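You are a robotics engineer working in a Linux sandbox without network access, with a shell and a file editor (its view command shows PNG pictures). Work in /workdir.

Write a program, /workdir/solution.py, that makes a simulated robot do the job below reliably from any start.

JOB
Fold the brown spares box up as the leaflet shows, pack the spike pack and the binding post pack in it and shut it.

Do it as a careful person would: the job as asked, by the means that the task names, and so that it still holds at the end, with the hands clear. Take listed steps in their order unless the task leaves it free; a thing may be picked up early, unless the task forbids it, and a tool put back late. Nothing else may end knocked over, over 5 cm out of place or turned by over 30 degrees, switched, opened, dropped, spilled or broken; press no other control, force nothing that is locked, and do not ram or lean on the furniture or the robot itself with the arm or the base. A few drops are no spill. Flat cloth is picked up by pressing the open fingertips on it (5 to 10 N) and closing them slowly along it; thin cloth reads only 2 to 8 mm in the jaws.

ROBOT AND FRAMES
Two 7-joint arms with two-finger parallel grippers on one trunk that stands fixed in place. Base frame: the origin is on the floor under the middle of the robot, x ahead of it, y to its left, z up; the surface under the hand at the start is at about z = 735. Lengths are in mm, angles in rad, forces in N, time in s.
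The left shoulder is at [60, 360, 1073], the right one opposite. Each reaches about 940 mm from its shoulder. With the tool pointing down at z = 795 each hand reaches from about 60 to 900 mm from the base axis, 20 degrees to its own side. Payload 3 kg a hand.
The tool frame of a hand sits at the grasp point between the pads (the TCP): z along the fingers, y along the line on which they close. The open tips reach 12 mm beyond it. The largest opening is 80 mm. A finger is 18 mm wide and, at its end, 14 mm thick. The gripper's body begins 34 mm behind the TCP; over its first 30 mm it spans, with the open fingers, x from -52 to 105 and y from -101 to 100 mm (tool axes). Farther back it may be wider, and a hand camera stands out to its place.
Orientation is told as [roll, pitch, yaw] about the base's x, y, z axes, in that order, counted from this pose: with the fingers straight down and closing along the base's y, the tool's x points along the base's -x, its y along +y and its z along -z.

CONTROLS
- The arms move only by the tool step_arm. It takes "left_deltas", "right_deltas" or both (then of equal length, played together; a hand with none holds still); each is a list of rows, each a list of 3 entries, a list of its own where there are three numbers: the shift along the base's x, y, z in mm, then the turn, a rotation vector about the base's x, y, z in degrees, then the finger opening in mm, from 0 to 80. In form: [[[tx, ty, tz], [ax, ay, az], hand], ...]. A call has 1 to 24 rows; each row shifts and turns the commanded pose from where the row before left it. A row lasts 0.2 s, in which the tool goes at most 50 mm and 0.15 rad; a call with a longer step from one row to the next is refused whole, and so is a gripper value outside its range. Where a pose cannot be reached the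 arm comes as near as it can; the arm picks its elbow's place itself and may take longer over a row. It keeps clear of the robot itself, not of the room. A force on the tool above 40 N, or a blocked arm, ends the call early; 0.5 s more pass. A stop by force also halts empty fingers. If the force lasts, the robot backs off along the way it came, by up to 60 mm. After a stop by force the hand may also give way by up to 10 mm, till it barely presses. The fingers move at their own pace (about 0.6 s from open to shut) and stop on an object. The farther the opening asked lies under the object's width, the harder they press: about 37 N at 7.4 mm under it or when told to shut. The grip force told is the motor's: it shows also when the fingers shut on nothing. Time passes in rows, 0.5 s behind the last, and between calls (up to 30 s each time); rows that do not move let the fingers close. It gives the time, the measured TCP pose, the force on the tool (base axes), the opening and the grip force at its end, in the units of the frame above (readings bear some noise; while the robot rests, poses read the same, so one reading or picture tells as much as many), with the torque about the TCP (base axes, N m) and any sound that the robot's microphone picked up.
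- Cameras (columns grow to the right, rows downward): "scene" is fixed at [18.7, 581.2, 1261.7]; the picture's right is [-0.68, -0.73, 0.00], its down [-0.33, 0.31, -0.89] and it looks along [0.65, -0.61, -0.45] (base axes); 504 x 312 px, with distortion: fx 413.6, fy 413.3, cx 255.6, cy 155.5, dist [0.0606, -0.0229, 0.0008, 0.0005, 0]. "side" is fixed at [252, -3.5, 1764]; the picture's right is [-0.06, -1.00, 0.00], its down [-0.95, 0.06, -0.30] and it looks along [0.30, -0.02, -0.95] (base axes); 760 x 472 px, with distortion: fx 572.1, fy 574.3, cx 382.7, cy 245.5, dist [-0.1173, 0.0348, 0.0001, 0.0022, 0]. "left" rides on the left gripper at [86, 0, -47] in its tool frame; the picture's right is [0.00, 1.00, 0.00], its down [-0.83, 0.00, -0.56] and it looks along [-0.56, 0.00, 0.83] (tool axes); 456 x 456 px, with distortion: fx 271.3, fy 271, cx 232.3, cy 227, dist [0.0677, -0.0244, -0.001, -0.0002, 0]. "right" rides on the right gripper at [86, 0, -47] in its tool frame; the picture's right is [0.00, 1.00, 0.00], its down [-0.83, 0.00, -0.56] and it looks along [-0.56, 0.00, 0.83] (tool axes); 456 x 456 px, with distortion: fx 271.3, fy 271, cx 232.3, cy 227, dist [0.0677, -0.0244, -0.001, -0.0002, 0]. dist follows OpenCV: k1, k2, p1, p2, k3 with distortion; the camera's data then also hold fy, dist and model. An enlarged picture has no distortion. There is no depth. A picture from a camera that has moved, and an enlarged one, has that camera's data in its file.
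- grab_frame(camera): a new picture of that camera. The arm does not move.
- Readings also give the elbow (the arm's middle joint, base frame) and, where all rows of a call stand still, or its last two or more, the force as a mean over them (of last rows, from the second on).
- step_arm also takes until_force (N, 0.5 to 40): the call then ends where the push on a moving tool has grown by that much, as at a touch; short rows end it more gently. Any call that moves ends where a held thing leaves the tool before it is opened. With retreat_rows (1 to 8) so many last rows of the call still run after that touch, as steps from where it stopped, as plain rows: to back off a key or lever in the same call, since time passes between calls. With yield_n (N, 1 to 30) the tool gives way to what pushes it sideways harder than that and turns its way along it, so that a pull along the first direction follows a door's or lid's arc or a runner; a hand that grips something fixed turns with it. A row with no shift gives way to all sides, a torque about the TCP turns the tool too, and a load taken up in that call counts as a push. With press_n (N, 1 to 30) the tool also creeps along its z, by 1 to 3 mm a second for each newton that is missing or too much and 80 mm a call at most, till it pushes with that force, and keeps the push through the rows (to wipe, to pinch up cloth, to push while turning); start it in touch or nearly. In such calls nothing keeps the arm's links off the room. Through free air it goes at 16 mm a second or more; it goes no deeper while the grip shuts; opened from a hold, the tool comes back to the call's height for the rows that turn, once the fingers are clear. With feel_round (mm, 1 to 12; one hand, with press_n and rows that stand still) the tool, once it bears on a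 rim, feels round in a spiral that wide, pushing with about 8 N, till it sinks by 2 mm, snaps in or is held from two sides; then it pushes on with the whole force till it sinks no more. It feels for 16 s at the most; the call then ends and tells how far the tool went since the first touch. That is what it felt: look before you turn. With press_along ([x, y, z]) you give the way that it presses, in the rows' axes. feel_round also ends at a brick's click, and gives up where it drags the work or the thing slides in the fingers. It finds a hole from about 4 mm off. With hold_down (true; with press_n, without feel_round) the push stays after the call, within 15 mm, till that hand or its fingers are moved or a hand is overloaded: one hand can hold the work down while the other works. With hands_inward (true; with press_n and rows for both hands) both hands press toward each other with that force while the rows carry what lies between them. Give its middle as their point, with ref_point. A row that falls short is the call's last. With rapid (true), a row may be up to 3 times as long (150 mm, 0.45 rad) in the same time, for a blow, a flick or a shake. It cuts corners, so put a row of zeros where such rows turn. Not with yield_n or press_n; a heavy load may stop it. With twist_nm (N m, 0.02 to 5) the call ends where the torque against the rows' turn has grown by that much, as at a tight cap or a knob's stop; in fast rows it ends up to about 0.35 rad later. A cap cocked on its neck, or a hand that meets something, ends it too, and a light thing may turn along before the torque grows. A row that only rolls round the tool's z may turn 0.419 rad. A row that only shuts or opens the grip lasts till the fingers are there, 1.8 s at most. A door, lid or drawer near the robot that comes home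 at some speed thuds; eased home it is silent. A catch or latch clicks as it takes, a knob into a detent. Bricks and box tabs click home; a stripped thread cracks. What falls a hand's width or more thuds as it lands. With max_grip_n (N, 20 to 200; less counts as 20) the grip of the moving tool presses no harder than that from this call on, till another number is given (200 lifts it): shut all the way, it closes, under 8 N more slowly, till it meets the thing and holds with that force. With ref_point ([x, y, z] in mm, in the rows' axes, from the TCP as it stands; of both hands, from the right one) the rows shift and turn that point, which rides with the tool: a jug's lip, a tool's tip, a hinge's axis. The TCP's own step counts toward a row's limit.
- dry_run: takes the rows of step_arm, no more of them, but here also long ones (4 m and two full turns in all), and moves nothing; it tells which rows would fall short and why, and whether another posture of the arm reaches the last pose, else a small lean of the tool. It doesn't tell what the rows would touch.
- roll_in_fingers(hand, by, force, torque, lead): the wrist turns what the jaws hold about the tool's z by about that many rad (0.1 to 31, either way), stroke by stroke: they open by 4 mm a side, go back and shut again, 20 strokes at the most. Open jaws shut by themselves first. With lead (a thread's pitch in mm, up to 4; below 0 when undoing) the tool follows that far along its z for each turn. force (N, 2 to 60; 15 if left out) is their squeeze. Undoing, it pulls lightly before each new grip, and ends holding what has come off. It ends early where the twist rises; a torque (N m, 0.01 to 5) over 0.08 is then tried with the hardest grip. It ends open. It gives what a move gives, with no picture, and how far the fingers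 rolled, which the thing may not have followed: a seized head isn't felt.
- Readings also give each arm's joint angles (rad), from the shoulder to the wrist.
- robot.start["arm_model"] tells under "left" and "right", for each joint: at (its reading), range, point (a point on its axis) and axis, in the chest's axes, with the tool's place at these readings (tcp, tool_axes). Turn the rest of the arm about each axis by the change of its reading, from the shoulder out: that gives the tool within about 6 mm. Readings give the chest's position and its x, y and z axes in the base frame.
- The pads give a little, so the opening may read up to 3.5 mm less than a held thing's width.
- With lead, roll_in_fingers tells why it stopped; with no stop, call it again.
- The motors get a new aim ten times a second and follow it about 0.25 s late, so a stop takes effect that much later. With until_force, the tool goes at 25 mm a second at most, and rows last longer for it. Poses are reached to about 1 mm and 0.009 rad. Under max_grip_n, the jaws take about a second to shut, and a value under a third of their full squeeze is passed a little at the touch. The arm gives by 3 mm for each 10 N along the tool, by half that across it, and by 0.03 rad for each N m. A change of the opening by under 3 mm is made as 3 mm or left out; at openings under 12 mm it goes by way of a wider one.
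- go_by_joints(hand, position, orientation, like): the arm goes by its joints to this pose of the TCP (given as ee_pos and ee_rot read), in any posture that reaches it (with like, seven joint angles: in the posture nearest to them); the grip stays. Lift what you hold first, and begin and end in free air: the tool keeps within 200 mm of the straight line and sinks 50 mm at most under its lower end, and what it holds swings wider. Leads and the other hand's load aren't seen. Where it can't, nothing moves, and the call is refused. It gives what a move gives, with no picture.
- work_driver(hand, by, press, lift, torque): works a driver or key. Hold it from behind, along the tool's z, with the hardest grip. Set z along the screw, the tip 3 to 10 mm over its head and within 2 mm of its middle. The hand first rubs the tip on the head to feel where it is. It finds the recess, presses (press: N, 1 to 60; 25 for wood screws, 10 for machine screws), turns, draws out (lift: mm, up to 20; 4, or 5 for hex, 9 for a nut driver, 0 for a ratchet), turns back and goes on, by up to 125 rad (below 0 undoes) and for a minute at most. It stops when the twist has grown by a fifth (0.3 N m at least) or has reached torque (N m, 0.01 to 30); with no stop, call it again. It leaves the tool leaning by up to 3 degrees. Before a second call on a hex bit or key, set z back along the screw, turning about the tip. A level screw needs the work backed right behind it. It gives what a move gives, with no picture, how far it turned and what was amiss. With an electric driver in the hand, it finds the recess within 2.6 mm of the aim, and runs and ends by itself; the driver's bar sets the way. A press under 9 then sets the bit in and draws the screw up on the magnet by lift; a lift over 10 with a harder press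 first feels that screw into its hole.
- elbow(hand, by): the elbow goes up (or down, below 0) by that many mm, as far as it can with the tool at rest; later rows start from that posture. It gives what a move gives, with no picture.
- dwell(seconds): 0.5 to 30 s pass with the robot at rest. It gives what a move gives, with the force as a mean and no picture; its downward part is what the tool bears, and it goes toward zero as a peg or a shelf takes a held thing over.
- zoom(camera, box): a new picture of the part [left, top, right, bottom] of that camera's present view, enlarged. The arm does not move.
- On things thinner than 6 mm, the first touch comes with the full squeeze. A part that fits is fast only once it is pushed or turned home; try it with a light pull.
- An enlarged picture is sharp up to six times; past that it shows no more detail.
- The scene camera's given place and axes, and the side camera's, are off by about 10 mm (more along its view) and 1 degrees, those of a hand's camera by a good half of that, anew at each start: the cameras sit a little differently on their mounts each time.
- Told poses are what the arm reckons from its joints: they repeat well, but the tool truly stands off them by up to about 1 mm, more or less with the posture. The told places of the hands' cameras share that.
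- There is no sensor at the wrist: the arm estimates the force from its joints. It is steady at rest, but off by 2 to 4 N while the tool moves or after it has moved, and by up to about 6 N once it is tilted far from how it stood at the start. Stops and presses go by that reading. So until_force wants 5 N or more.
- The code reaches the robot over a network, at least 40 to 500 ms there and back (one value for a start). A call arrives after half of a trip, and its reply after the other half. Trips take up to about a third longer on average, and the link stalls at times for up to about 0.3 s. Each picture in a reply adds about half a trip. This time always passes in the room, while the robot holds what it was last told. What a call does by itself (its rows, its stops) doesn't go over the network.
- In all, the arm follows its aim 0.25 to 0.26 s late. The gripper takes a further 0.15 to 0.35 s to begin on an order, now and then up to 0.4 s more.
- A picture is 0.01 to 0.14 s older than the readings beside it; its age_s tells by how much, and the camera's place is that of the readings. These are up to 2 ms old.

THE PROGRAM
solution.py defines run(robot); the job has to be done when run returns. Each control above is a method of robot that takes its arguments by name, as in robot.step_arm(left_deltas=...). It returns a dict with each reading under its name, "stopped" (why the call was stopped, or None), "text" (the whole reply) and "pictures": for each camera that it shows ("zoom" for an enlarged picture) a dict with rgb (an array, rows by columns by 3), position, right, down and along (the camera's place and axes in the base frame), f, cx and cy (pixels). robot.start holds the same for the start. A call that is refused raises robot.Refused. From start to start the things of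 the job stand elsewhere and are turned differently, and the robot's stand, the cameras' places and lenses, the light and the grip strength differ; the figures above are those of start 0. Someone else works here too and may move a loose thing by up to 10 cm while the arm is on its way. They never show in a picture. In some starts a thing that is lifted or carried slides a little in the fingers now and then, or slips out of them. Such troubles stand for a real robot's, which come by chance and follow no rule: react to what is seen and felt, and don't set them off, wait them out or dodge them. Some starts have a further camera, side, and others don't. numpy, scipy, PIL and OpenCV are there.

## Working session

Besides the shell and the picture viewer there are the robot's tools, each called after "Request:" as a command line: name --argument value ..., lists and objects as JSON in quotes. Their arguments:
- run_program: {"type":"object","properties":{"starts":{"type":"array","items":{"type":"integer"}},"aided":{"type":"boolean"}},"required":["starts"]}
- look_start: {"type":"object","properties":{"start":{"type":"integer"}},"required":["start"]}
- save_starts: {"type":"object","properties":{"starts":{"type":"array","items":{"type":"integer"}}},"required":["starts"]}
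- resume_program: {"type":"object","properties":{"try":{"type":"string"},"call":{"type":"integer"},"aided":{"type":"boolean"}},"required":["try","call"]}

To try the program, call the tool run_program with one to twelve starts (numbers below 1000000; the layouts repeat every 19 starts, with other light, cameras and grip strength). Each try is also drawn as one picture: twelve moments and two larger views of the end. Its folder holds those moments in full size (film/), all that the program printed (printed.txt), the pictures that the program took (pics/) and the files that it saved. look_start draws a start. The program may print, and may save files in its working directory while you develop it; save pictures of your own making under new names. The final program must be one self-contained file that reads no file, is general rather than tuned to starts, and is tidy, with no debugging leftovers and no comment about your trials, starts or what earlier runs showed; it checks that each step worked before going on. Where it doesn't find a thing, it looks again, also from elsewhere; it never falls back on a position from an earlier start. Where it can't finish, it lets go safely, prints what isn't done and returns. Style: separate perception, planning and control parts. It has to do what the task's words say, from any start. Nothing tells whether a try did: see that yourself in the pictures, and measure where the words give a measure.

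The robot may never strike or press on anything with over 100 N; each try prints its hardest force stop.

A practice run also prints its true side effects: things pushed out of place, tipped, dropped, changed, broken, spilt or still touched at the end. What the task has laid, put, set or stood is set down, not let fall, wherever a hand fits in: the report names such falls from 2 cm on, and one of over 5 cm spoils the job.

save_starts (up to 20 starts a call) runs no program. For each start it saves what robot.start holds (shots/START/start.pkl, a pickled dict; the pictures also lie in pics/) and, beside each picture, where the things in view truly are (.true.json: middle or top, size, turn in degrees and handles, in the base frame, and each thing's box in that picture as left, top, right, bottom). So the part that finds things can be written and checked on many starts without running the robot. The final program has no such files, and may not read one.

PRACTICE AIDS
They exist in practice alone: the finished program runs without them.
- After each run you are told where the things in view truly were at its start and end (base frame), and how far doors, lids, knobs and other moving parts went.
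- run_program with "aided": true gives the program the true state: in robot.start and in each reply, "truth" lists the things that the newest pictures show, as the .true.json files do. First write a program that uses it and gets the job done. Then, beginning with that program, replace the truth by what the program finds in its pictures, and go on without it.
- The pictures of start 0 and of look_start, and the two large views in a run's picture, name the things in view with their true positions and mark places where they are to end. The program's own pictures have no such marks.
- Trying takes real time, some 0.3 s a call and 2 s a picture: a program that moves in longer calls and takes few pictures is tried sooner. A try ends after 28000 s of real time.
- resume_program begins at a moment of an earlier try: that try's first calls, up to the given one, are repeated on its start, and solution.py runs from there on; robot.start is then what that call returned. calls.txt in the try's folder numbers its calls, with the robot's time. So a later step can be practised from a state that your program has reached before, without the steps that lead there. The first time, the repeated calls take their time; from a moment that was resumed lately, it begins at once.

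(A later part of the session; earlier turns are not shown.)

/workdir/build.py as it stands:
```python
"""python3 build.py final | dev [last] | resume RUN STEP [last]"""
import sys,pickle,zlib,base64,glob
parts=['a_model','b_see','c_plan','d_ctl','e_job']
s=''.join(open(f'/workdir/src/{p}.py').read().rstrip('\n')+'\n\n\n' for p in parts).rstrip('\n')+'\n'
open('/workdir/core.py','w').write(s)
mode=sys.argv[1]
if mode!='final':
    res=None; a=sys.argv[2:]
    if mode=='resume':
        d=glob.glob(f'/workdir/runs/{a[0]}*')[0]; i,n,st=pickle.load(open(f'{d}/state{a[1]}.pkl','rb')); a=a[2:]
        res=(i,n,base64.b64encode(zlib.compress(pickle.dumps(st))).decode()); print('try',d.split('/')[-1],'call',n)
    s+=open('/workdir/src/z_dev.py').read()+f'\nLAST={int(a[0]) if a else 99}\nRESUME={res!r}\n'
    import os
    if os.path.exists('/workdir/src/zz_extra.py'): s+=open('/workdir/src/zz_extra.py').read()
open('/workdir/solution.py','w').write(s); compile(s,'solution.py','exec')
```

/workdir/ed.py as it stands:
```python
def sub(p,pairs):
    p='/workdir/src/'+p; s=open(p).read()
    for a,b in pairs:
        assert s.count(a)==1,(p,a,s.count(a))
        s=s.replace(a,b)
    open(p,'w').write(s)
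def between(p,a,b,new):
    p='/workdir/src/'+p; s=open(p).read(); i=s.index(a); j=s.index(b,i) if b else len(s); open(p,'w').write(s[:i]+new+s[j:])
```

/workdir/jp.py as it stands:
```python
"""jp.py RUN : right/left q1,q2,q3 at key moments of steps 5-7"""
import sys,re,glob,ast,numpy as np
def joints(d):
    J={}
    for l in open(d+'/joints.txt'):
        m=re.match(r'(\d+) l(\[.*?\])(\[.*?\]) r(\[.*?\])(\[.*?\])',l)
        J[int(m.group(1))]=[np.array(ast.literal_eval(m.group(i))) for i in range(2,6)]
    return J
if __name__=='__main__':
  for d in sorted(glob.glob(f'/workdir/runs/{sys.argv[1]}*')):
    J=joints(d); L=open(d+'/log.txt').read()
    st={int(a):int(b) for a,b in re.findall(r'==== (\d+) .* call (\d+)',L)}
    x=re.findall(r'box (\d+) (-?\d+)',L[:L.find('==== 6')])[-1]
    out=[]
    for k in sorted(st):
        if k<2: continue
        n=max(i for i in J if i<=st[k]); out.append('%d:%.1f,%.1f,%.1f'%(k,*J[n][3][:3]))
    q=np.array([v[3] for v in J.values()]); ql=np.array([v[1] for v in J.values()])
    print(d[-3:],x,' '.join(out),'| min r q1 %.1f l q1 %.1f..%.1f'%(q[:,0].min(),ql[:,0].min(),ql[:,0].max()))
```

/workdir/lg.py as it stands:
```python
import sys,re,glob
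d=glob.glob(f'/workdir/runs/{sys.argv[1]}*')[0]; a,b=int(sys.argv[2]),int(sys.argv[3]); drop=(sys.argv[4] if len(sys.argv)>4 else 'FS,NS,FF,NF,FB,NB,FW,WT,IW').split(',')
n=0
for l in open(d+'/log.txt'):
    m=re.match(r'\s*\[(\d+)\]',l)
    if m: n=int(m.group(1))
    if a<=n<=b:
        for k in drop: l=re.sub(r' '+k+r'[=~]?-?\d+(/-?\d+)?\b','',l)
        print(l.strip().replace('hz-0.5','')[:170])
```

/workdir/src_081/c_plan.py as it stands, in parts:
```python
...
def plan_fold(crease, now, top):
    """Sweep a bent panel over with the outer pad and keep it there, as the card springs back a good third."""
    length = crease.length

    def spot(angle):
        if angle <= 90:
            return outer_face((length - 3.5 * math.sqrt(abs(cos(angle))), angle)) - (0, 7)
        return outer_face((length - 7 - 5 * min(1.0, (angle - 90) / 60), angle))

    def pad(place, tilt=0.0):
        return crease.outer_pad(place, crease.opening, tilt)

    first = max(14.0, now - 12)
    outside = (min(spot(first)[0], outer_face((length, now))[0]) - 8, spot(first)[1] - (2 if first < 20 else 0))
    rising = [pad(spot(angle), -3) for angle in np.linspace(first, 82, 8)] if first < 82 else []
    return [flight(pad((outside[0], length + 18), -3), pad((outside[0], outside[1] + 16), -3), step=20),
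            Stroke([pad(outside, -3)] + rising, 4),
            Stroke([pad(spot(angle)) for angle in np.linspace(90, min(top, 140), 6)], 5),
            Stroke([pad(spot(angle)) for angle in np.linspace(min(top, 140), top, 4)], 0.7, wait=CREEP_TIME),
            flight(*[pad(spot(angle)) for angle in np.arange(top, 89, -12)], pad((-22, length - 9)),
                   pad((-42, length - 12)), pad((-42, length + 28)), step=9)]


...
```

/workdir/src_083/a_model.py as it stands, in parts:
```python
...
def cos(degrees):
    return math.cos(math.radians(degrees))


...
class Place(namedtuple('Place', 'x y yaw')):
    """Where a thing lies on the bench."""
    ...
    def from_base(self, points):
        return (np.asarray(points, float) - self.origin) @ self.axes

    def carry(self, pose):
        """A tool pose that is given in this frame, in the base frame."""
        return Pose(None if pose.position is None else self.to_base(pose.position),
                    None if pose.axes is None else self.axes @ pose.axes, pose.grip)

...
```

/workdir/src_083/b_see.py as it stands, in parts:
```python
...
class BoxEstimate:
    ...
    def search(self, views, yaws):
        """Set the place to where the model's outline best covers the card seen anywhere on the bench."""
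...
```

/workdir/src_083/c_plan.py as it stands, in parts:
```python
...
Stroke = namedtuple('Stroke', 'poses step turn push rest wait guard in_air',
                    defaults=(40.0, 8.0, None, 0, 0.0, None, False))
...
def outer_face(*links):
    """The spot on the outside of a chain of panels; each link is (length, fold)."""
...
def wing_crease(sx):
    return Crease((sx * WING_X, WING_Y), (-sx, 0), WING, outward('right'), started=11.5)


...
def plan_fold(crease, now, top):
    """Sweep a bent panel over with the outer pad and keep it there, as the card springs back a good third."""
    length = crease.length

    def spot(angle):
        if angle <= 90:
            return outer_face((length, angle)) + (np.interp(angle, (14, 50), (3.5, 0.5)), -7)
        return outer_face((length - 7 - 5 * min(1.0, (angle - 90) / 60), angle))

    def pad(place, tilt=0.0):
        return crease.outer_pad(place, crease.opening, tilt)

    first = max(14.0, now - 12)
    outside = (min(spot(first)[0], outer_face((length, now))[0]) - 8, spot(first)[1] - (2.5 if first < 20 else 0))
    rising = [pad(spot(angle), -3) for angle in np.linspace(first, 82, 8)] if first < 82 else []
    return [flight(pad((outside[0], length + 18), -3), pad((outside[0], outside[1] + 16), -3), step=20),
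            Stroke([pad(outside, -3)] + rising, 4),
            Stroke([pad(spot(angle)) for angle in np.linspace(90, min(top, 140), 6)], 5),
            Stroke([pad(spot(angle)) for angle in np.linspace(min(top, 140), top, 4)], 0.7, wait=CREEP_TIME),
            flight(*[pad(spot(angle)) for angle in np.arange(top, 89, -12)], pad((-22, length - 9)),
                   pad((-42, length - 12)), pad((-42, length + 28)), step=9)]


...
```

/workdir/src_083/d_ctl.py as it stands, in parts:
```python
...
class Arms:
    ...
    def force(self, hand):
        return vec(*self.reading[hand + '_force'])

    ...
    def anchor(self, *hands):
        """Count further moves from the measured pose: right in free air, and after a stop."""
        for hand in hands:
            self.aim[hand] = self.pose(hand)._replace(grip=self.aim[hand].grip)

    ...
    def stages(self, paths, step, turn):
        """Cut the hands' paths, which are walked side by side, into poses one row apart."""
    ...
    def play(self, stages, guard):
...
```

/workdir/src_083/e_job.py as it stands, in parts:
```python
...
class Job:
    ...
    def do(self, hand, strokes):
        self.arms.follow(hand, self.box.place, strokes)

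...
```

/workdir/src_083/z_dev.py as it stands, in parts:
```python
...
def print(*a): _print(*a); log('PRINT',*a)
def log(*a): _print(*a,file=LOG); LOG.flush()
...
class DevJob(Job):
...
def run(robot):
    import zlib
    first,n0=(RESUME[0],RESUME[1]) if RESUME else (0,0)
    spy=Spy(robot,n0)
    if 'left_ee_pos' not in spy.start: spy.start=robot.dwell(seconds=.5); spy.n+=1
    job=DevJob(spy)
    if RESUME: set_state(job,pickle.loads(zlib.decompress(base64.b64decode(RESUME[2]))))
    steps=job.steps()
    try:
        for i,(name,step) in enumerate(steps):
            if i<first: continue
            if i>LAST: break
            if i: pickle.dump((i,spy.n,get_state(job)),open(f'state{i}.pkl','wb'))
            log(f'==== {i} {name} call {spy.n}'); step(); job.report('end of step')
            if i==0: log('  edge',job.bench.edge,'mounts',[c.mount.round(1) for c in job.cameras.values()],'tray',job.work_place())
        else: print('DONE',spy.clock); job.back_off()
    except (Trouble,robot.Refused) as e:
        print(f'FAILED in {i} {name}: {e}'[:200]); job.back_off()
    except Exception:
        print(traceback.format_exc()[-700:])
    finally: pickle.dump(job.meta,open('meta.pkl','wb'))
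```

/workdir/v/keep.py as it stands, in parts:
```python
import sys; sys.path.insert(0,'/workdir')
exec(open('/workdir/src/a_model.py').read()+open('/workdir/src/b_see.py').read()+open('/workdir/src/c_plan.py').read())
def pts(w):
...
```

```bash
cd /workdir && ls runs/083_start214/film | head -20; python3 - <<'E'
from jp import joints
import numpy as np
np.set_printoptions(precision=2,suppress=True,linewidth=200)
J=joints('runs/083_start214')
for n in (377,379,380,382,386,412,414,490,492,494,495,496): 
    if n in J: print(n,*J[n][2:])
E
awk '/^==== 494$/,/^==== 495$/' runs/083_start214/texts.txt | grep -i 'stopped\|body\|near' | cut -c1-250
python3 - <<'E'
import re,glob,math,collections,numpy as np
R=collections.defaultdict(list)
for d in sorted(glob.glob('/workdir/runs/08[123]*')):
    ls=[l for l in open(d+'/log.txt') if re.match(r'\s+\[\d+\] \d+s R',l)]
    P=[re.search(r'R\((\S+?),(\S+?),(\S+?)\) F(\S+?),(\S+?),(\S+) w(\d+) g(\d+).*box (\d+) (\S+)',l) for l in ls]
    P=[list(map(float,m.groups())) for m in P]
    for i in range(3,len(ls)-3):
        a,b,c=P[i-1],P[i],P[i+1]
        if a[2]<4 and b[2]<4 and c[2]<4 and P[i-2][2]>6 and P[i+2][2]>10:
            k='FL' if b[1]<-300 else ('NWG' if b[0]<0 else 'FWG') if b[1]<-150 else ('NS' if b[0]<0 else 'FS')
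            g=lambda l:float((re.search(r'\b'+k+r'[=~](-?\d+)',l) or [0,0])[1])
            st=math.hypot(b[8]+b[0]-60,b[9]+b[1]+360)
            R[k].append((st,b[5]-P[i-2][5],c[5]-P[i-2][5],c[7],g(ls[i]),g(ls[i+3]),b[2]))
for k,v in R.items():
    v=np.array(v); print(k)
    for lo,hi in ((0,345),(345,400),(400,480),(480,560),(560,640),(640,900)):
        for fresh in (1,0):
            w=v[(v[:,0]>=lo)&(v[:,0]<hi)&((v[:,4]<1.5)==fresh)]
            if len(w): print(f'  {lo}-{hi} {"flat" if fresh else "bent"} n{len(w)} Fz {w[:,1].mean():.1f}±{w[:,1].std():.1f} -> {w[:,2].mean():.1f} g{w[:,3].mean():.0f} z{w[:,6].mean():.1f} rest',' '.join('%d'%x for x in sorted(w[:,5])))
E
```

```text
00_0s.png
01_34s.png
02_88s.png
03_132s.png
04_206s.png
05_290s.png
06_461s.png
07_641s.png
08_792s.png
09_933s.png
10_1154s.png
11_1346s.png
377 [ 146.2 -428.9 1380. ] [-1.41  0.14  1.11  2.58 -0.27  0.52 -0.07]
379 [ 101.1 -298.8 1390.9] [-0.88 -0.2   1.01  2.95  0.54  0.35 -1.97]
380 [ 102.  -338.2 1396. ] [-0.42 -0.14  0.46  2.97  0.21  0.3  -1.74]
382 [ 239.  -376.9 1346.1] [-0.01  0.33 -0.2   2.85 -0.77 -0.1  -0.99]
386 [ 230.9 -417.  1345. ] [-0.51  0.34  0.41  2.65 -0.32  0.56 -1.36]
412 [ 102.1 -311.9 1393. ] [-0.78 -0.17  0.89  2.96  0.45  0.32 -1.91]
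414 [ 234.  -426.  1340.9] [-0.41  0.35  0.12  2.76 -1.29  0.03 -0.61]
490 [  75.  -623.  1266.1] [-1.83  0.91  1.54  2.5  -1.09  1.   -1.06]
492 [  93.9 -475.  1377.1] [-2.02  0.34  1.79  2.92 -0.88  0.45 -0.96]
494 [ 139.1 -421.8 1384. ] [-1.61  0.15  1.42  2.93 -0.7   0.21 -1.08]
495 [  79.1 -478.1 1377. ] [-2.12  0.37  1.89  2.93 -0.86  0.45 -0.98]
496 [  79.1 -478.1 1377. ] [-2.12  0.37  1.89  2.93 -0.86  0.46 -0.98]
stopped in row 2 (right hand): the arm was blocked (arm near the robot's body); the commanded pose is now the measured one
FL
  400-480 flat n8 Fz 17.4±1.1 -> 17.5 g15 z1.9 rest 4 11 12 12 12 12 13 13
  480-560 flat n11 Fz 15.9±1.2 -> 16.6 g15 z1.9 rest 10 10 11 12 12 12 12 12 12 13 13
  480-560 bent n1 Fz 15.0±0.0 -> 16.0 g11 z1.9 rest 18
  560-640 flat n3 Fz 16.7±1.2 -> 16.0 g12 z1.8 rest 9 12 13
  560-640 bent n1 Fz 15.0±0.0 -> 17.0 g12 z1.9 rest 18
NWG
  0-345 flat n30 Fz 11.4±1.7 -> 11.7 g9 z1.8 rest 0 0 0 0 0 0 0 0 0 0 0 0 0 0 0 0 0 0 0 0 0 0 0 0 3 4 4 5 5 8
  0-345 bent n6 Fz 13.2±3.1 -> 13.2 g9 z1.9 rest 6 9 12 13 13 14
  345-400 flat n8 Fz 15.2±1.9 -> 14.8 g11 z1.9 rest 0 0 3 3 4 4 8 9
  345-400 bent n2 Fz 15.0±1.0 -> 15.0 g10 z1.9 rest 13 15
  400-480 flat n5 Fz 13.4±1.0 -> 14.6 g12 z1.8 rest 2 4 9 11 12
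  400-480 bent n1 Fz 15.0±0.0 -> 15.0 g9 z1.9 rest 10
  480-560 flat n3 Fz 14.3±0.9 -> 14.7 g11 z1.7 rest 6 6 13
  480-560 bent n1 Fz 13.0±0.0 -> 13.0 g11 z1.6 rest 13
FWG
  480-560 flat n6 Fz 17.8±1.7 -> 17.2 g12 z1.9 rest 8 9 12 12 12 12
  480-560 bent n1 Fz 17.0±0.0 -> 16.0 g11 z2.3 rest 15
  560-640 flat n11 Fz 16.7±1.4 -> 16.3 g13 z1.8 rest 3 6 8 9 11 12 12 12 12 12 13
  640-900 flat n2 Fz 16.0±1.0 -> 15.5 g10 z2.0 rest 4 12
  640-900 bent n1 Fz 13.0±0.0 -> 13.0 g11 z2.1 rest 15
FS
  480-560 flat n2 Fz 16.5±0.5 -> 15.5 g12 z1.9 rest 11 12
  480-560 bent n1 Fz 14.0±0.0 -> 14.0 g7 z1.9 rest 14
  560-640 flat n10 Fz 14.5±1.6 -> 14.4 g11 z1.9 rest 4 6 7 8 8 10 10 12 12 12
  560-640 bent n2 Fz 16.0±0.0 -> 15.5 g8 z1.6 rest 12 15
  640-900 flat n10 Fz 15.0±2.0 -> 15.2 g12 z1.9 rest 2 4 6 7 8 9 10 12 12 12
  640-900 bent n4 Fz 15.2±0.4 -> 12.0 g7 z1.8 rest 4 13 14 16
NS
  0-345 flat n8 Fz 12.0±2.1 -> 13.0 g9 z1.8 rest 0 0 0 0 0 2 5 9
  0-345 bent n1 Fz 11.0±0.0 -> 12.0 g11 z2.1 rest 13
  345-400 flat n17 Fz 12.9±2.2 -> 12.4 g9 z1.9 rest 0 0 0 0 0 0 0 0 0 2 2 4 4 5 9 10 10
  345-400 bent n6 Fz 11.2±2.0 -> 12.0 g9 z1.7 rest 4 6 11 13 14 15
  400-480 flat n11 Fz 15.3±1.5 -> 13.6 g11 z1.8 rest 0 0 4 6 6 6 8 11 11 12 13
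  400-480 bent n3 Fz 14.7±0.5 -> 15.7 g10 z1.8 rest 12 13 14
  480-560 flat n3 Fz 16.0±1.6 -> 17.0 g12 z1.8 rest 7 8 12
```

View /workdir/runs/083_start214/film.png

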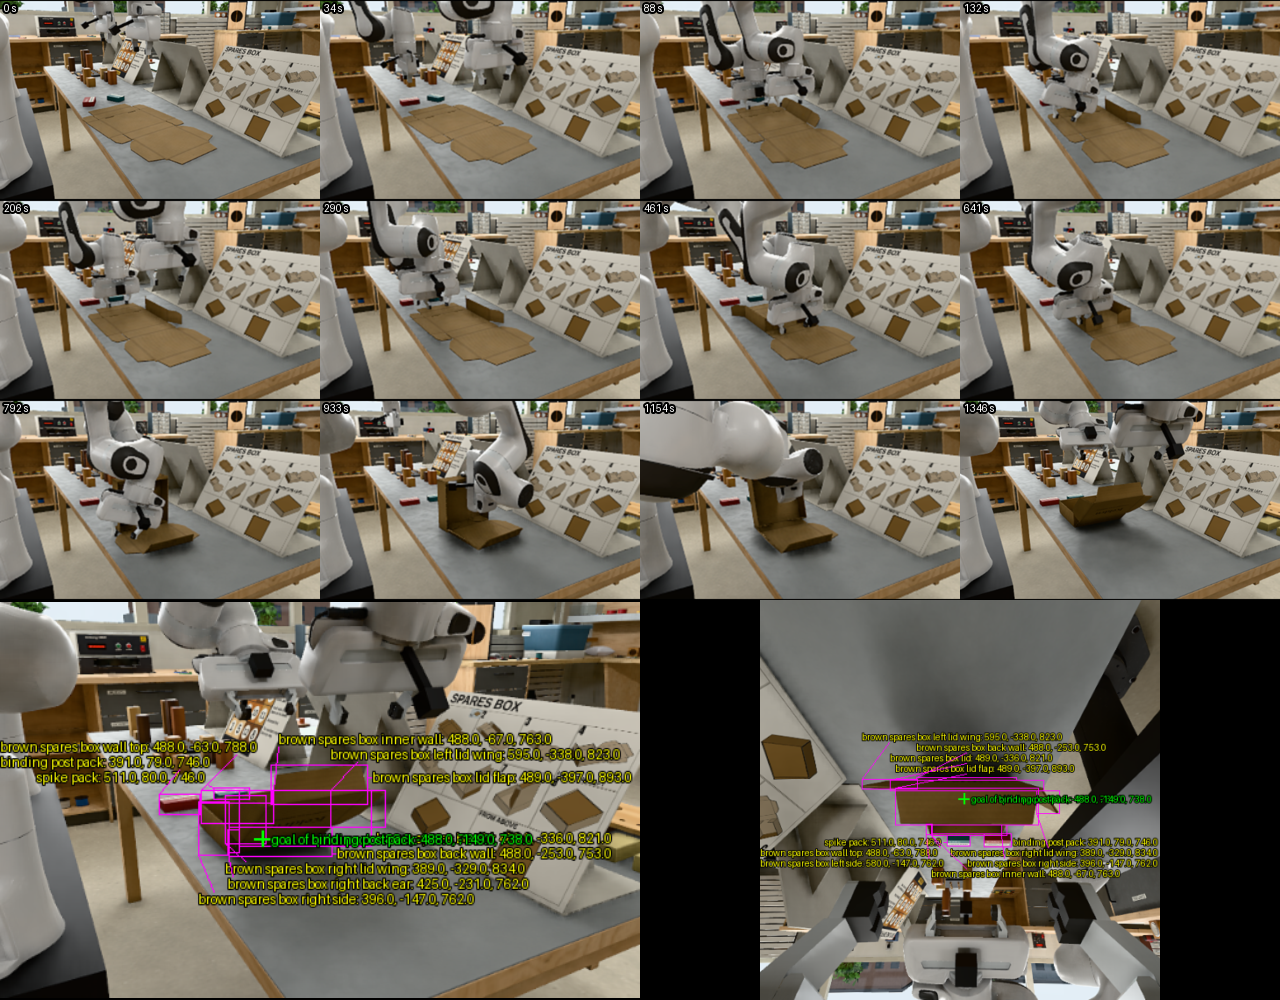

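```bash
cd /workdir && grep -n 'LOOK.*NWG' runs/083_start224/log.txt | head -5 | cut -c1-140; grep '==== [67]' runs/083_start224/log.txt; n=$(grep 'LOOK.*NWG[0-9]*/12' runs/083_start224/log.txt | head -1 | grep -o '\[[0-9]*\]' | tr -d '[]'); echo $n; python3 lg.py 083_start224 $((n-1)) $((n+8)) FS,NS,FF,NF,FB,NB,FW,WT,IW,FL | cut -c1-130; sed -n "$((n-1)),$((n+1))p" runs/083_start224/calls.txt
```

```text
300:  [290] LOOK r at 488 -144 0.4 err 0.6 1.2 -0.1 q 0.96 BW90/91 FL51/52 NWG3/0 TILT91
309:  [299] LOOK r at 489 -144 0.4 err 1.2 1.4 -0.3 q 0.94 BW90/91 FL52/52 NWG7/5 TILT91
318:  [308] LOOK r at 488 -144 0.8 err 0.5 1.1 -0.2 q 0.93 BW90/91 FL53/52 NWG15/12 TILT91
328:  [318] LOOK r at 484 -141 5.0 err -0.6 0.8 0.1 q 0.95 0.95 BW91/91 FL51/52 NWG78/78 TILT91
330:  [320] LOOK r at 485 -144 5.0 err 0.2 -1.8 0.1 q 0.91 BW92/91 FL50/52 NWG77/78 TILT90
==== 6 fold the flap and the wings call 258
==== 7 set the tray on its floor call 351
308
[307] 625s R(-110,-214,70.3) F-1,-0,1 w57 g0 | BW=91 NWG=12 | box 488 -145 1.0 z87 
[308] LOOK r at 488 -144 0.8 err 0.5 1.1 -0.2 q 0.93 BW90/91 NWG15/12 TILT91
[309] 627s R(-113,-214,18.4) F-2,1,2 w50 g0 | BW=91 NWG=12 | box 488 -145 1.0 z87 
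[310] 632s R(-82,-214,38.3) F-7,-2,1 w50 g3 | BW=91 LID=4 NWG=64 | box 485 -142 4.9 z87 
[311] 635s R(-51,-216,24.3) F-4,-0,6 w50 g2 | BW=91 NWG=118 | box 485 -142 4.9 z87 
[312] 640s R(-43,-216,11.1) F-3,0,7 w50 g1 | BW=91 NWG=157 | box 485 -142 4.9 z87 
[313] 641s R(-43,-216,11.0) F-3,0,7 w50 g1 | BW=91 NWG=157 | box 485 -142 4.9 z87 
[314] 650s L(-8,-122,180.9) F0,-2,21 w80 g0 R(-43,-216,10.9) F-3,0,6 w50 g0 | BW=91 NWG=157 | box 485 -142 4.9 z87 
[315] 654s R(-116,-211,71.2) F0,0,0 w50 g0 | BW=91 NWG=78 | box 485 -142 4.9 z87 
[316] 655s R(-116,-212,110.0) F-1,1,-0 w50 g0 | BW=91 NWG=78 | box 485 -142 4.9 z87 
307 625.3 s step_arm
308 625.4 s grab_frame
309 627.0 s step_arm
```

```bash
cd /workdir && cat > src/zz_extra.py <<'E'

RESUME=(0,308,RESUME[2])
def exp(s):
    s.box.place=Place(488.3,-144.0,0.8); s.box.folds.update({'flap':52,'near wing':15}); s.arms.anchor('right'); s.arms.aim['right']=s.arms.aim['right']._replace(grip=57.6)
    st=plan_fold(wing_crease(-1),15,168)
    s.do('right',st[:1])
    P=[s.box.place.carry(p) for p in st[1].poses]
    stg=s.arms.stages({'right':P},4,8)
    for i,g in enumerate(stg):
        s.arms.play([g],None)
        T=s.spy.T; q=s.box.place.from_base(g['right'].position)
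        log('       cmd',q.round(1),'NWG',T['near wing']['now'],'LID',T['lid']['now'],'BW',T['back wall']['now'],'L',s.arms.force('left'),s.arms.reading['left_torque'])
DevJob.steps=lambda s:[('exp',lambda:exp(s))]
DevJob.back_off=lambda s:None
_rep=DevJob.report
E
sed -i "s/if i==0: log('  edge'/if i==0 and not RESUME: log('  edge'/" src/z_dev.py; python3 build.py resume 083_start224 6
```

```text
try 083_start224 call 258
```

Request:
resume_program --try "083_start224" --call 308 --aided true

```text
start 224: the program ran to its end; ended at 646 s after 23 calls; force stops 1, the hardest at 40 N; side effects: spares box front is still touched; spares box right dust is still touched; picture: runs/084_start224/film.png
truly, at the start (base frame, mm): brown spares box middle [550.0, -196.0, 736.0], turned 175.0 degrees; spike pack middle [649.0, 53.0, 746.0], turned -62.0 degrees; brown spares box inside top [550.0, -198.0, 738.0], turned 175.0 degrees; binding post pack middle [498.0, 145.0, 746.0], turned -2.0 degrees; brown spares box back wall middle [540.0, -308.0, 736.0], turned to -0.0 degrees (shut 90.0, open 0.0); brown spares box lid middle [529.0, -414.0, 736.0], turned to 0.0 degrees (shut 90.0, open 0.0); brown spares box right back ear middle [423.0, -296.0, 736.0], turned to 0.0 degrees (shut 90.0, open 0.0); brown spares box right lid wing middle [423.0, -408.0, 736.0], turned to 0.0 degrees (shut 90.0, open 0.0); brown spares box inner wall middle [566.0, -27.0, 736.0], turned to -0.0 degrees (shut 90.0, open 0.0); brown spares box left back ear middle [656.0, -318.0, 736.0], turned to 0.0 degrees (shut 90.0, open 0.0); brown spares box left lid wing middle [636.0, -428.0, 736.0], turned to 0.0 degrees (shut 90.0, open 0.0); brown spares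 box right front ear middle [444.0, -73.0, 736.0], turned to -0.0 degrees (shut 90.0, open 0.0); brown spares box wall top middle [563.0, -55.0, 736.0], turned to -0.0 degrees (shut 90.0, open 0.0); brown spares box right side middle [433.0, -185.0, 736.0], turned to 0.0 degrees (shut 90.0, open 0.0); brown spares box lid flap middle [520.0, -516.0, 736.0], turned to 0.0 degrees (shut 90.0, open 0.0); brown spares box front wall middle [561.0, -84.0, 736.0], turned to -0.0 degrees (shut 90.0, open 0.0)
truly, at the end (base frame, mm): brown spares box middle [491.0, -232.0, 823.0], turned -177.0 degrees; spike pack middle [606.0, 79.0, 746.0], turned 0.0 degrees; brown spares box inside top [491.0, -233.0, 821.0], turned -177.0 degrees; binding post pack middle [498.0, 145.0, 746.0], turned -2.0 degrees; brown spares box front wall middle [492.0, -258.0, 909.0], turned to 90.5 degrees (shut 90.0, open 0.0); brown spares box inner wall middle [492.0, -259.0, 902.0], turned to 91.4 degrees (shut 90.0, open 0.0); brown spares box right lid wing middle [405.0, -371.0, 758.0], turned to 71.9 degrees (shut 90.0, open 0.0); brown spares box wall top middle [494.0, -284.0, 905.0], turned to 87.8 degrees (shut 90.0, open 0.0); brown spares box right front ear middle [430.0, -261.0, 905.0], turned to 90.9 degrees (shut 90.0, open 0.0); brown spares box left front ear middle [554.0, -255.0, 905.0], turned to 90.9 degrees (shut 90.0, open 0.0); brown spares box lid middle [498.0, -363.0, 739.0], turned to 1.7 degrees (shut 90.0, open 0.0); brown spares box right side middle [401.0, -262.0, 823.0], turned to 90.2 degrees (shut 90.0, open 0.0); brown spares box right back ear middle [429.0, -259.0, 743.0], turned to 97.7 degrees (shut 90.0, open 0.0); brown spares box lid flap middle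 [503.0, -456.0, 758.0], turned to 52.4 degrees (shut 90.0, open 0.0); brown spares box back wall middle [492.0, -256.0, 736.0], turned to 90.8 degrees (shut 90.0, open 0.0); brown spares box left side middle [584.0, -252.0, 823.0], turned to 90.0 degrees (shut 90.0, open 0.0)
truly, parts that move: brown spares box back wall turns from 90 (shut) to 0 (open) degrees: -0 at the start, -1.2 to 90.8 on the way, 90.8 at the end; brown spares box lid turns from 90 (shut) to 0 (open) degrees: 0 at the start, -0.6 to 6.5 on the way, 1.7 at the end; brown spares box right back ear turns from 90 (shut) to 0 (open) degrees: 0 at the start, -73.9 to 150.6 on the way, 97.7 at the end; brown spares box right lid wing turns from 90 (shut) to 0 (open) degrees: 0 at the start, 0 to 71.9 on the way, 71.9 at the end; brown spares box inner wall turns from 90 (shut) to 0 (open) degrees: -0 at the start, -1.4 to 110.2 on the way, 91.4 at the end; brown spares box left back ear turns from 90 (shut) to 0 (open) degrees: 0 at the start, -60.1 to 147.7 on the way, 93.8 at the end; brown spares box left lid wing turns from 90 (shut) to 0 (open) degrees: 0 at the start, 0 to 0.1 on the way, 0.1 at the end; brown spares box right front ear turns from 90 (shut) to 0 (open) degrees: -0 at the start, -73.5 to 145.3 on the way, 90.9 at the end
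DONE 645.5
```

```bash
cd /workdir; python3 lg.py 084 0 999 FS,NS,FF,NF,FB,NB,FW,WT,IW,FL | sed 's/| BW.*| box/box/; s/z87//' | paste - - | cut -c1-210; cat runs/084*/log.txt | head -3 | cut -c1-200
```

```text
==== 0 exp call 308	[309] 627s R(-113,-215,18.6) F-1,0,1 w50 g0 box 488 -145 1.0  
[310] 628s R(-113,-214,15.7) F-0,0,1 w50 g0 box 488 -145 1.0  	cmd [-113.1 -216.    27.4] NWG 12.2 LID -0.1 BW 90.8 L [ 2.1 -0.7 22.4] [-0.32, 0.13, -0.25]
[311] 629s R(-113,-214,12.4) F-0,-0,1 w50 g0 box 488 -145 1.0  	cmd [-113.1 -216.    24.1] NWG 12.2 LID -0.1 BW 90.8 L [ 2.1 -0.9 22.5] [-0.32, 0.13, -0.26]
[312] 630s R(-113,-214,8.6) F-1,-1,1 w50 g0 box 488 -145 1.0  	cmd [-113.1 -216.    20.9] NWG 12.2 LID -0.1 BW 90.8 L [ 2.3 -0.4 21.7] [-0.32, 0.33, -0.31]
[313] 630s R(-113,-215,6.0) F-0,-0,2 w50 g0 box 488 -145 1.0  	cmd [-113.1 -216.    17.6] NWG 12.2 LID -0.1 BW 90.8 L [ 1.5 -0.7 23.7] [-0.14, 0.24, -0.32]
[314] 631s R(-113,-214,2.7) F-1,0,2 w50 g0 box 488 -145 1.0  	cmd [-113.2 -216.    14.4] NWG 12.2 LID -0.1 BW 90.8 L [ 0.7 -0.7 22.1] [-0.25, 0.24, -0.28]
[315] 632s R(-109,-215,3.7) F-2,-0,1 w50 g0 box 488 -145 1.0  	cmd [-109.4 -216.    15.2] NWG 12.2 LID -0.1 BW 90.8 L [ 1.1 -0.3 22.6] [-0.23, 0.24, -0.28]
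[316] 633s R(-105,-214,3.8) F-2,-1,1 w50 g0 box 488 -145 1.0  	cmd [-105.6 -216.    16.1] NWG 12.2 LID -0.1 BW 90.8 L [ 1.2 -0.3 22.4] [-0.23, 0.24, -0.29]
[317] 634s R(-104,-214,4.5) F-6,-1,1 w50 g2 box 488 -145 1.0  	cmd [-101.8 -216.    16.9] NWG 13.1 LID -0.1 BW 90.8 L [ 0.7 -0.6 21.3] [-0.3, 0.21, -0.29]
[318] 635s R(-103,-214,8.2) F-4,-0,-1 w50 g2 box 487 -145 1.2  	cmd [-101.2 -216.    20.4] NWG 17.9 LID -0.1 BW 90.8 L [ 1.5 -0.2 21.2] [-0.26, 0.27, -0.35]
[319] 636s R(-102,-214,11.9) F-4,1,-2 w50 g2 box 487 -145 1.2  	cmd [-100.5 -216.    24. ] NWG 21.5 LID 0.7 BW 90.8 L [ 1.9 -0.1 21.4] [-0.34, 0.36, -0.36]
[320] 636s R(-101,-214,14.7) F-5,0,-1 w50 g2 box 487 -145 1.2  	cmd [ -99.2 -216.    27.3] NWG 25.5 LID 0.8 BW 90.8 L [ 1.3 -1.1 21.6] [-0.23, 0.4, -0.26]
[321] 637s R(-100,-214,17.5) F-5,2,-2 w50 g2 box 487 -145 1.2  	cmd [ -98.  -216.    30.6] NWG 27.8 LID 1.8 BW 90.8 L [ 0.8 -1.2 22.7] [-0.21, 0.41, -0.27]
[322] 638s R(-99,-214,20.6) F-6,1,-2 w50 g3 box 487 -145 1.4  	cmd [ -96.2 -216.    33.5] NWG 31.2 LID 2.4 BW 90.8 L [ 1.3 -1.4 21.4] [-0.21, 0.37, -0.24]
[323] 639s R(-98,-213,24.0) F-7,-1,-2 w51 g3 box 488 -145 1.5  	cmd [ -94.4 -216.    36.5] NWG 33.4 LID 4.2 BW 90.8 L [ 1.4 -1.4 22. ] [-0.22, 0.39, -0.23]
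[324] 640s R(-97,-213,26.4) F-6,0,-2 w50 g3 box 488 -145 1.9  	cmd [ -92.1 -216.    39.1] NWG 35.9 LID 4.5 BW 90.8 L [ 1.4 -1.4 21.8] [-0.21, 0.4, -0.24]
[325] 641s R(-97,-213,29.1) F-6,0,-2 w50 g2 box 487 -144 2.7  	cmd [ -89.7 -216.    41.6] NWG 37.0 LID 6.5 BW 90.8 L [ 1.5 -1.4 21.9] [-0.23, 0.4, -0.24]
[326] 641s R(-94,-213,31.4) F-7,-1,-0 w51 g3 box 487 -144 2.7  	cmd [ -86.6 -216.    43.7] NWG 42.8 LID 5.7 BW 90.8 L [ 1.3 -1.4 21.3] [-0.21, 0.39, -0.23]
[327] 642s R(-91,-213,33.0) F-6,-0,-0 w50 g3 box 487 -144 2.8  	cmd [ -83.6 -216.    45.8] NWG 48.8 LID 4.4 BW 90.8 L [ 1.4 -1.6 21.5] [-0.21, 0.4, -0.23]
[328] 643s R(-88,-213,35.0) F-6,-3,1 w50 g3 box 487 -144 2.8  	cmd [ -80.2 -216.    47.3] NWG 54.4 LID 3.7 BW 90.8 L [ 1.3 -1.5 21.6] [-0.21, 0.39, -0.23]
[329] 644s R(-84,-214,36.6) F-6,-3,1 w50 g2 box 487 -144 2.8  	cmd [ -76.9 -216.    48.9] NWG 60.9 LID 2.9 BW 90.8 L [ 1.3 -1.4 21.7] [-0.21, 0.38, -0.23]
[330] 645s R(-81,-213,37.7) F-6,-3,2 w50 g2 box 486 -144 3.0  	cmd [ -73.3 -216.    49.8] NWG 65.9 LID 2.3 BW 90.8 L [ 1.2 -1.4 21.6] [-0.22, 0.38, -0.22]
[331] 646s R(-76,-213,38.4) F-6,-2,1 w50 g3 box 486 -144 3.0  	cmd [ -69.7 -216.    50.8] NWG 71.9 LID 1.7 BW 90.8 L [ 1.4 -1.4 21.6] [-0.21, 0.39, -0.24]
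[331] end of step at 488 -144 0.8 err 1.9 0.1 -2.2 q  BW90/91 TILT90	PRINT DONE 645.5
==== 0 exp call 308
    [309] 627s R(-113,-215,18.6) F-1,0,1 w50 g0 | FS=90 NS=90 FF=91 NF=91 FB~90 NB=97 FW=90 WT=88 IW=91 BW=91 FL=52 NWG=12 | box 488 -145 1.0 z87 hz-0.5
    [310] 628s R(-113,-214,15.7) F-0,0,1 w50 g0 | FS=90 NS=90 FF=91 NF=91 FB~90 NB=97 FW=90 WT=88 IW=91 BW=91 FL=52 NWG=12 | box 488 -145 1.0 z87 hz-0.5
```

```bash
cd /workdir && python3 - <<'E'
from ed import *
sub('c_plan.py',[
("""            return outer_face((length, angle)) + (np.interp(angle, (14, 50), (3.5, 0.5)), -7)
""","""            return outer_face((length - 3.5 * math.sqrt(abs(cos(angle))), angle)) - (0, 7)
"""),
("(2.5 if first < 20 else 0)","(2 if first < 20 else 0)"),
])
E
cat > src/zz_extra.py <<'E'

RESUME=(0,308,RESUME[2])
WING_Y=-216; REHOLD=None; BEND=False
def exp(s):
    s.box.place=Place(488.3,-144.0,0.8); s.box.folds.update({'flap':52,'near wing':15}); s.arms.anchor('right'); s.arms.aim['right']=s.arms.aim['right']._replace(grip=57.6)
    if REHOLD:
        s.holding['right']='tray'
    st=plan_fold(wing_crease(-1),15,168)
    s.do('right',st[:1]+[Stroke(st[1].poses[:1],4)])
    for g in s.arms.stages({'right':[s.box.place.carry(p) for p in st[1].poses[1:]]},4,8):
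        s.arms.play([g],None)
DevJob.steps=lambda s:[('exp',lambda:exp(s))]
DevJob.back_off=lambda s:None
E
python3 build.py resume 083_start224 6
```

```text
try 083_start224 call 258
```

Request:
resume_program --try "083_start224" --call 308 --aided true

```text
start 224: the program ran to its end; ended at 643 s after 19 calls; force stops 0; side effects: spares box front is still touched; spares box right dust is still touched; picture: runs/085_start224/film.png
truly, at the start (base frame, mm): brown spares box middle [550.0, -196.0, 736.0], turned 175.0 degrees; spike pack middle [649.0, 53.0, 746.0], turned -62.0 degrees; brown spares box inside top [550.0, -198.0, 738.0], turned 175.0 degrees; binding post pack middle [498.0, 145.0, 746.0], turned -2.0 degrees; brown spares box back wall middle [540.0, -308.0, 736.0], turned to -0.0 degrees (shut 90.0, open 0.0); brown spares box lid middle [529.0, -414.0, 736.0], turned to 0.0 degrees (shut 90.0, open 0.0); brown spares box right back ear middle [423.0, -296.0, 736.0], turned to 0.0 degrees (shut 90.0, open 0.0); brown spares box right lid wing middle [423.0, -408.0, 736.0], turned to 0.0 degrees (shut 90.0, open 0.0); brown spares box inner wall middle [566.0, -27.0, 736.0], turned to -0.0 degrees (shut 90.0, open 0.0); brown spares box left back ear middle [656.0, -318.0, 736.0], turned to 0.0 degrees (shut 90.0, open 0.0); brown spares box left lid wing middle [636.0, -428.0, 736.0], turned to 0.0 degrees (shut 90.0, open 0.0); brown spares box right front ear middle [444.0, -73.0, 736.0], turned to -0.0 degrees (shut 90.0, open 0.0); brown spares box wall top middle [563.0, -55.0, 736.0], turned to -0.0 degrees (shut 90.0, open 0.0); brown spares box right side middle [433.0, -185.0, 736.0], turned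 to 0.0 degrees (shut 90.0, open 0.0); brown spares box lid flap middle [520.0, -516.0, 736.0], turned to 0.0 degrees (shut 90.0, open 0.0); brown spares box front wall middle [561.0, -84.0, 736.0], turned to -0.0 degrees (shut 90.0, open 0.0)
truly, at the end (base frame, mm): brown spares box middle [491.0, -230.0, 823.0], turned -176.0 degrees; spike pack middle [606.0, 79.0, 746.0], turned 0.0 degrees; brown spares box inside top [492.0, -231.0, 821.0], turned -176.0 degrees; binding post pack middle [498.0, 145.0, 746.0], turned -2.0 degrees; brown spares box front wall middle [493.0, -257.0, 909.0], turned to 90.5 degrees (shut 90.0, open 0.0); brown spares box inner wall middle [493.0, -257.0, 902.0], turned to 91.4 degrees (shut 90.0, open 0.0); brown spares box right lid wing middle [407.0, -370.0, 758.0], turned to 69.1 degrees (shut 90.0, open 0.0); brown spares box wall top middle [495.0, -282.0, 905.0], turned to 87.8 degrees (shut 90.0, open 0.0); brown spares box right front ear middle [431.0, -261.0, 905.0], turned to 90.9 degrees (shut 90.0, open 0.0); brown spares box left front ear middle [555.0, -252.0, 905.0], turned to 90.9 degrees (shut 90.0, open 0.0); brown spares box lid middle [500.0, -361.0, 739.0], turned to 1.8 degrees (shut 90.0, open 0.0); brown spares box right side middle [402.0, -262.0, 823.0], turned to 90.2 degrees (shut 90.0, open 0.0); brown spares box right back ear middle [430.0, -259.0, 744.0], turned to 99.1 degrees (shut 90.0, open 0.0); brown spares box lid flap middle [507.0, -455.0, 759.0], turned to 52.4 degrees (shut 90.0, open 0.0); brown spares box back wall middle [493.0, -254.0, 736.0], turned to 90.9 degrees (shut 90.0, open 0.0); brown spares box left side middle [584.0, -249.0, 823.0], turned to 90.0 degrees (shut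 90.0, open 0.0)
truly, parts that move: brown spares box back wall turns from 90 (shut) to 0 (open) degrees: -0 at the start, -0 to 90.9 on the way, 90.9 at the end; brown spares box lid turns from 90 (shut) to 0 (open) degrees: 0 at the start, -0.1 to 5.6 on the way, 1.8 at the end; brown spares box right back ear turns from 90 (shut) to 0 (open) degrees: 0 at the start, 0 to 99.1 on the way, 99.1 at the end; brown spares box right lid wing turns from 90 (shut) to 0 (open) degrees: 0 at the start, 0 to 69.1 on the way, 69.1 at the end; brown spares box inner wall turns from 90 (shut) to 0 (open) degrees: -0 at the start, -0 to 91.4 on the way, 91.4 at the end; brown spares box left back ear turns from 90 (shut) to 0 (open) degrees: 0 at the start, 0 to 0 on the way, 0 at the end; brown spares box left lid wing turns from 90 (shut) to 0 (open) degrees: 0 at the start, 0 to 0 on the way, 0 at the end; brown spares box right front ear turns from 90 (shut) to 0 (open) degrees: -0 at the start, -0 to 90.9 on the way, 90.9 at the end
DONE 643.2
```

```bash
cd /workdir; python3 lg.py 085 0 999 FS,NS,FF,NF,FB,NB,FW,WT,IW,FL,BW | sed 's/z87//; s/w5. //' | cut -c1-100
```

```text
==== 0 exp call 308
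[309] 627s R(-113,-215,18.3) F-2,1,2 g0 | NWG=12 | box 488 -145 1.0  
[310] 629s R(-112,-215,2.8) F0,0,2 g0 | NWG=12 | box 488 -145 1.0  
[311] 630s R(-108,-214,3.8) F-1,-0,0 g0 | NWG=12 | box 488 -145 1.0  
[312] 631s R(-105,-215,3.8) F-2,1,2 g0 | NWG=12 | box 488 -145 1.0  
[313] 632s R(-104,-214,4.6) F-8,-0,2 g3 | NWG=13 | box 487 -145 1.4  
[314] 633s R(-103,-214,7.6) F-8,-1,0 g3 | NWG=17 | box 487 -145 1.4  
[315] 633s R(-102,-214,10.7) F-6,-1,-0 g2 | NWG=22 | box 487 -145 1.4  
[316] 634s R(-101,-213,14.1) F-6,0,-1 g2 | NWG=26 | box 487 -145 1.6  
[317] 635s R(-100,-213,16.8) F-6,-1,-1 g3 | NWG=29 | box 487 -144 1.7  
[318] 636s R(-99,-214,19.7) F-7,-0,-2 g2 | LID=2 NWG=31 | box 487 -144 1.8  
[319] 637s R(-98,-213,22.7) F-7,-0,-2 g3 | LID=3 NWG=34 | box 487 -144 2.3  
[320] 638s R(-97,-213,24.6) F-8,-1,-2 g3 | LID=4 NWG=35 | box 487 -143 2.5  
[321] 638s R(-97,-212,27.0) F-7,1,-2 g3 | LID=6 NWG=36 | box 486 -143 3.4  
[322] 639s R(-95,-212,29.6) F-8,-1,-2 g3 | LID=5 NWG=41 | box 486 -143 3.4  
[323] 640s R(-92,-213,31.6) F-8,-1,-1 g3 | LID=4 NWG=48 | box 486 -143 3.8  
[324] 641s R(-88,-213,33.3) F-7,-1,-1 g3 | LID=3 NWG=53 | box 486 -143 3.8  
[325] 642s R(-85,-213,35.4) F-6,-1,-0 g2 | LID=3 NWG=59 | box 486 -143 3.8  
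[326] 642s R(-83,-213,36.4) F-6,-0,0 g2 | LID=2 NWG=63 | box 486 -143 3.8  
[327] 643s R(-79,-213,37.8) F-6,-1,0 g2 | LID=2 NWG=69 | box 486 -143 3.8  
[327] end of step at 488 -144 0.8 err 2.5 -1.3 -3.0 q  TILT90
PRINT DONE 643.2
```

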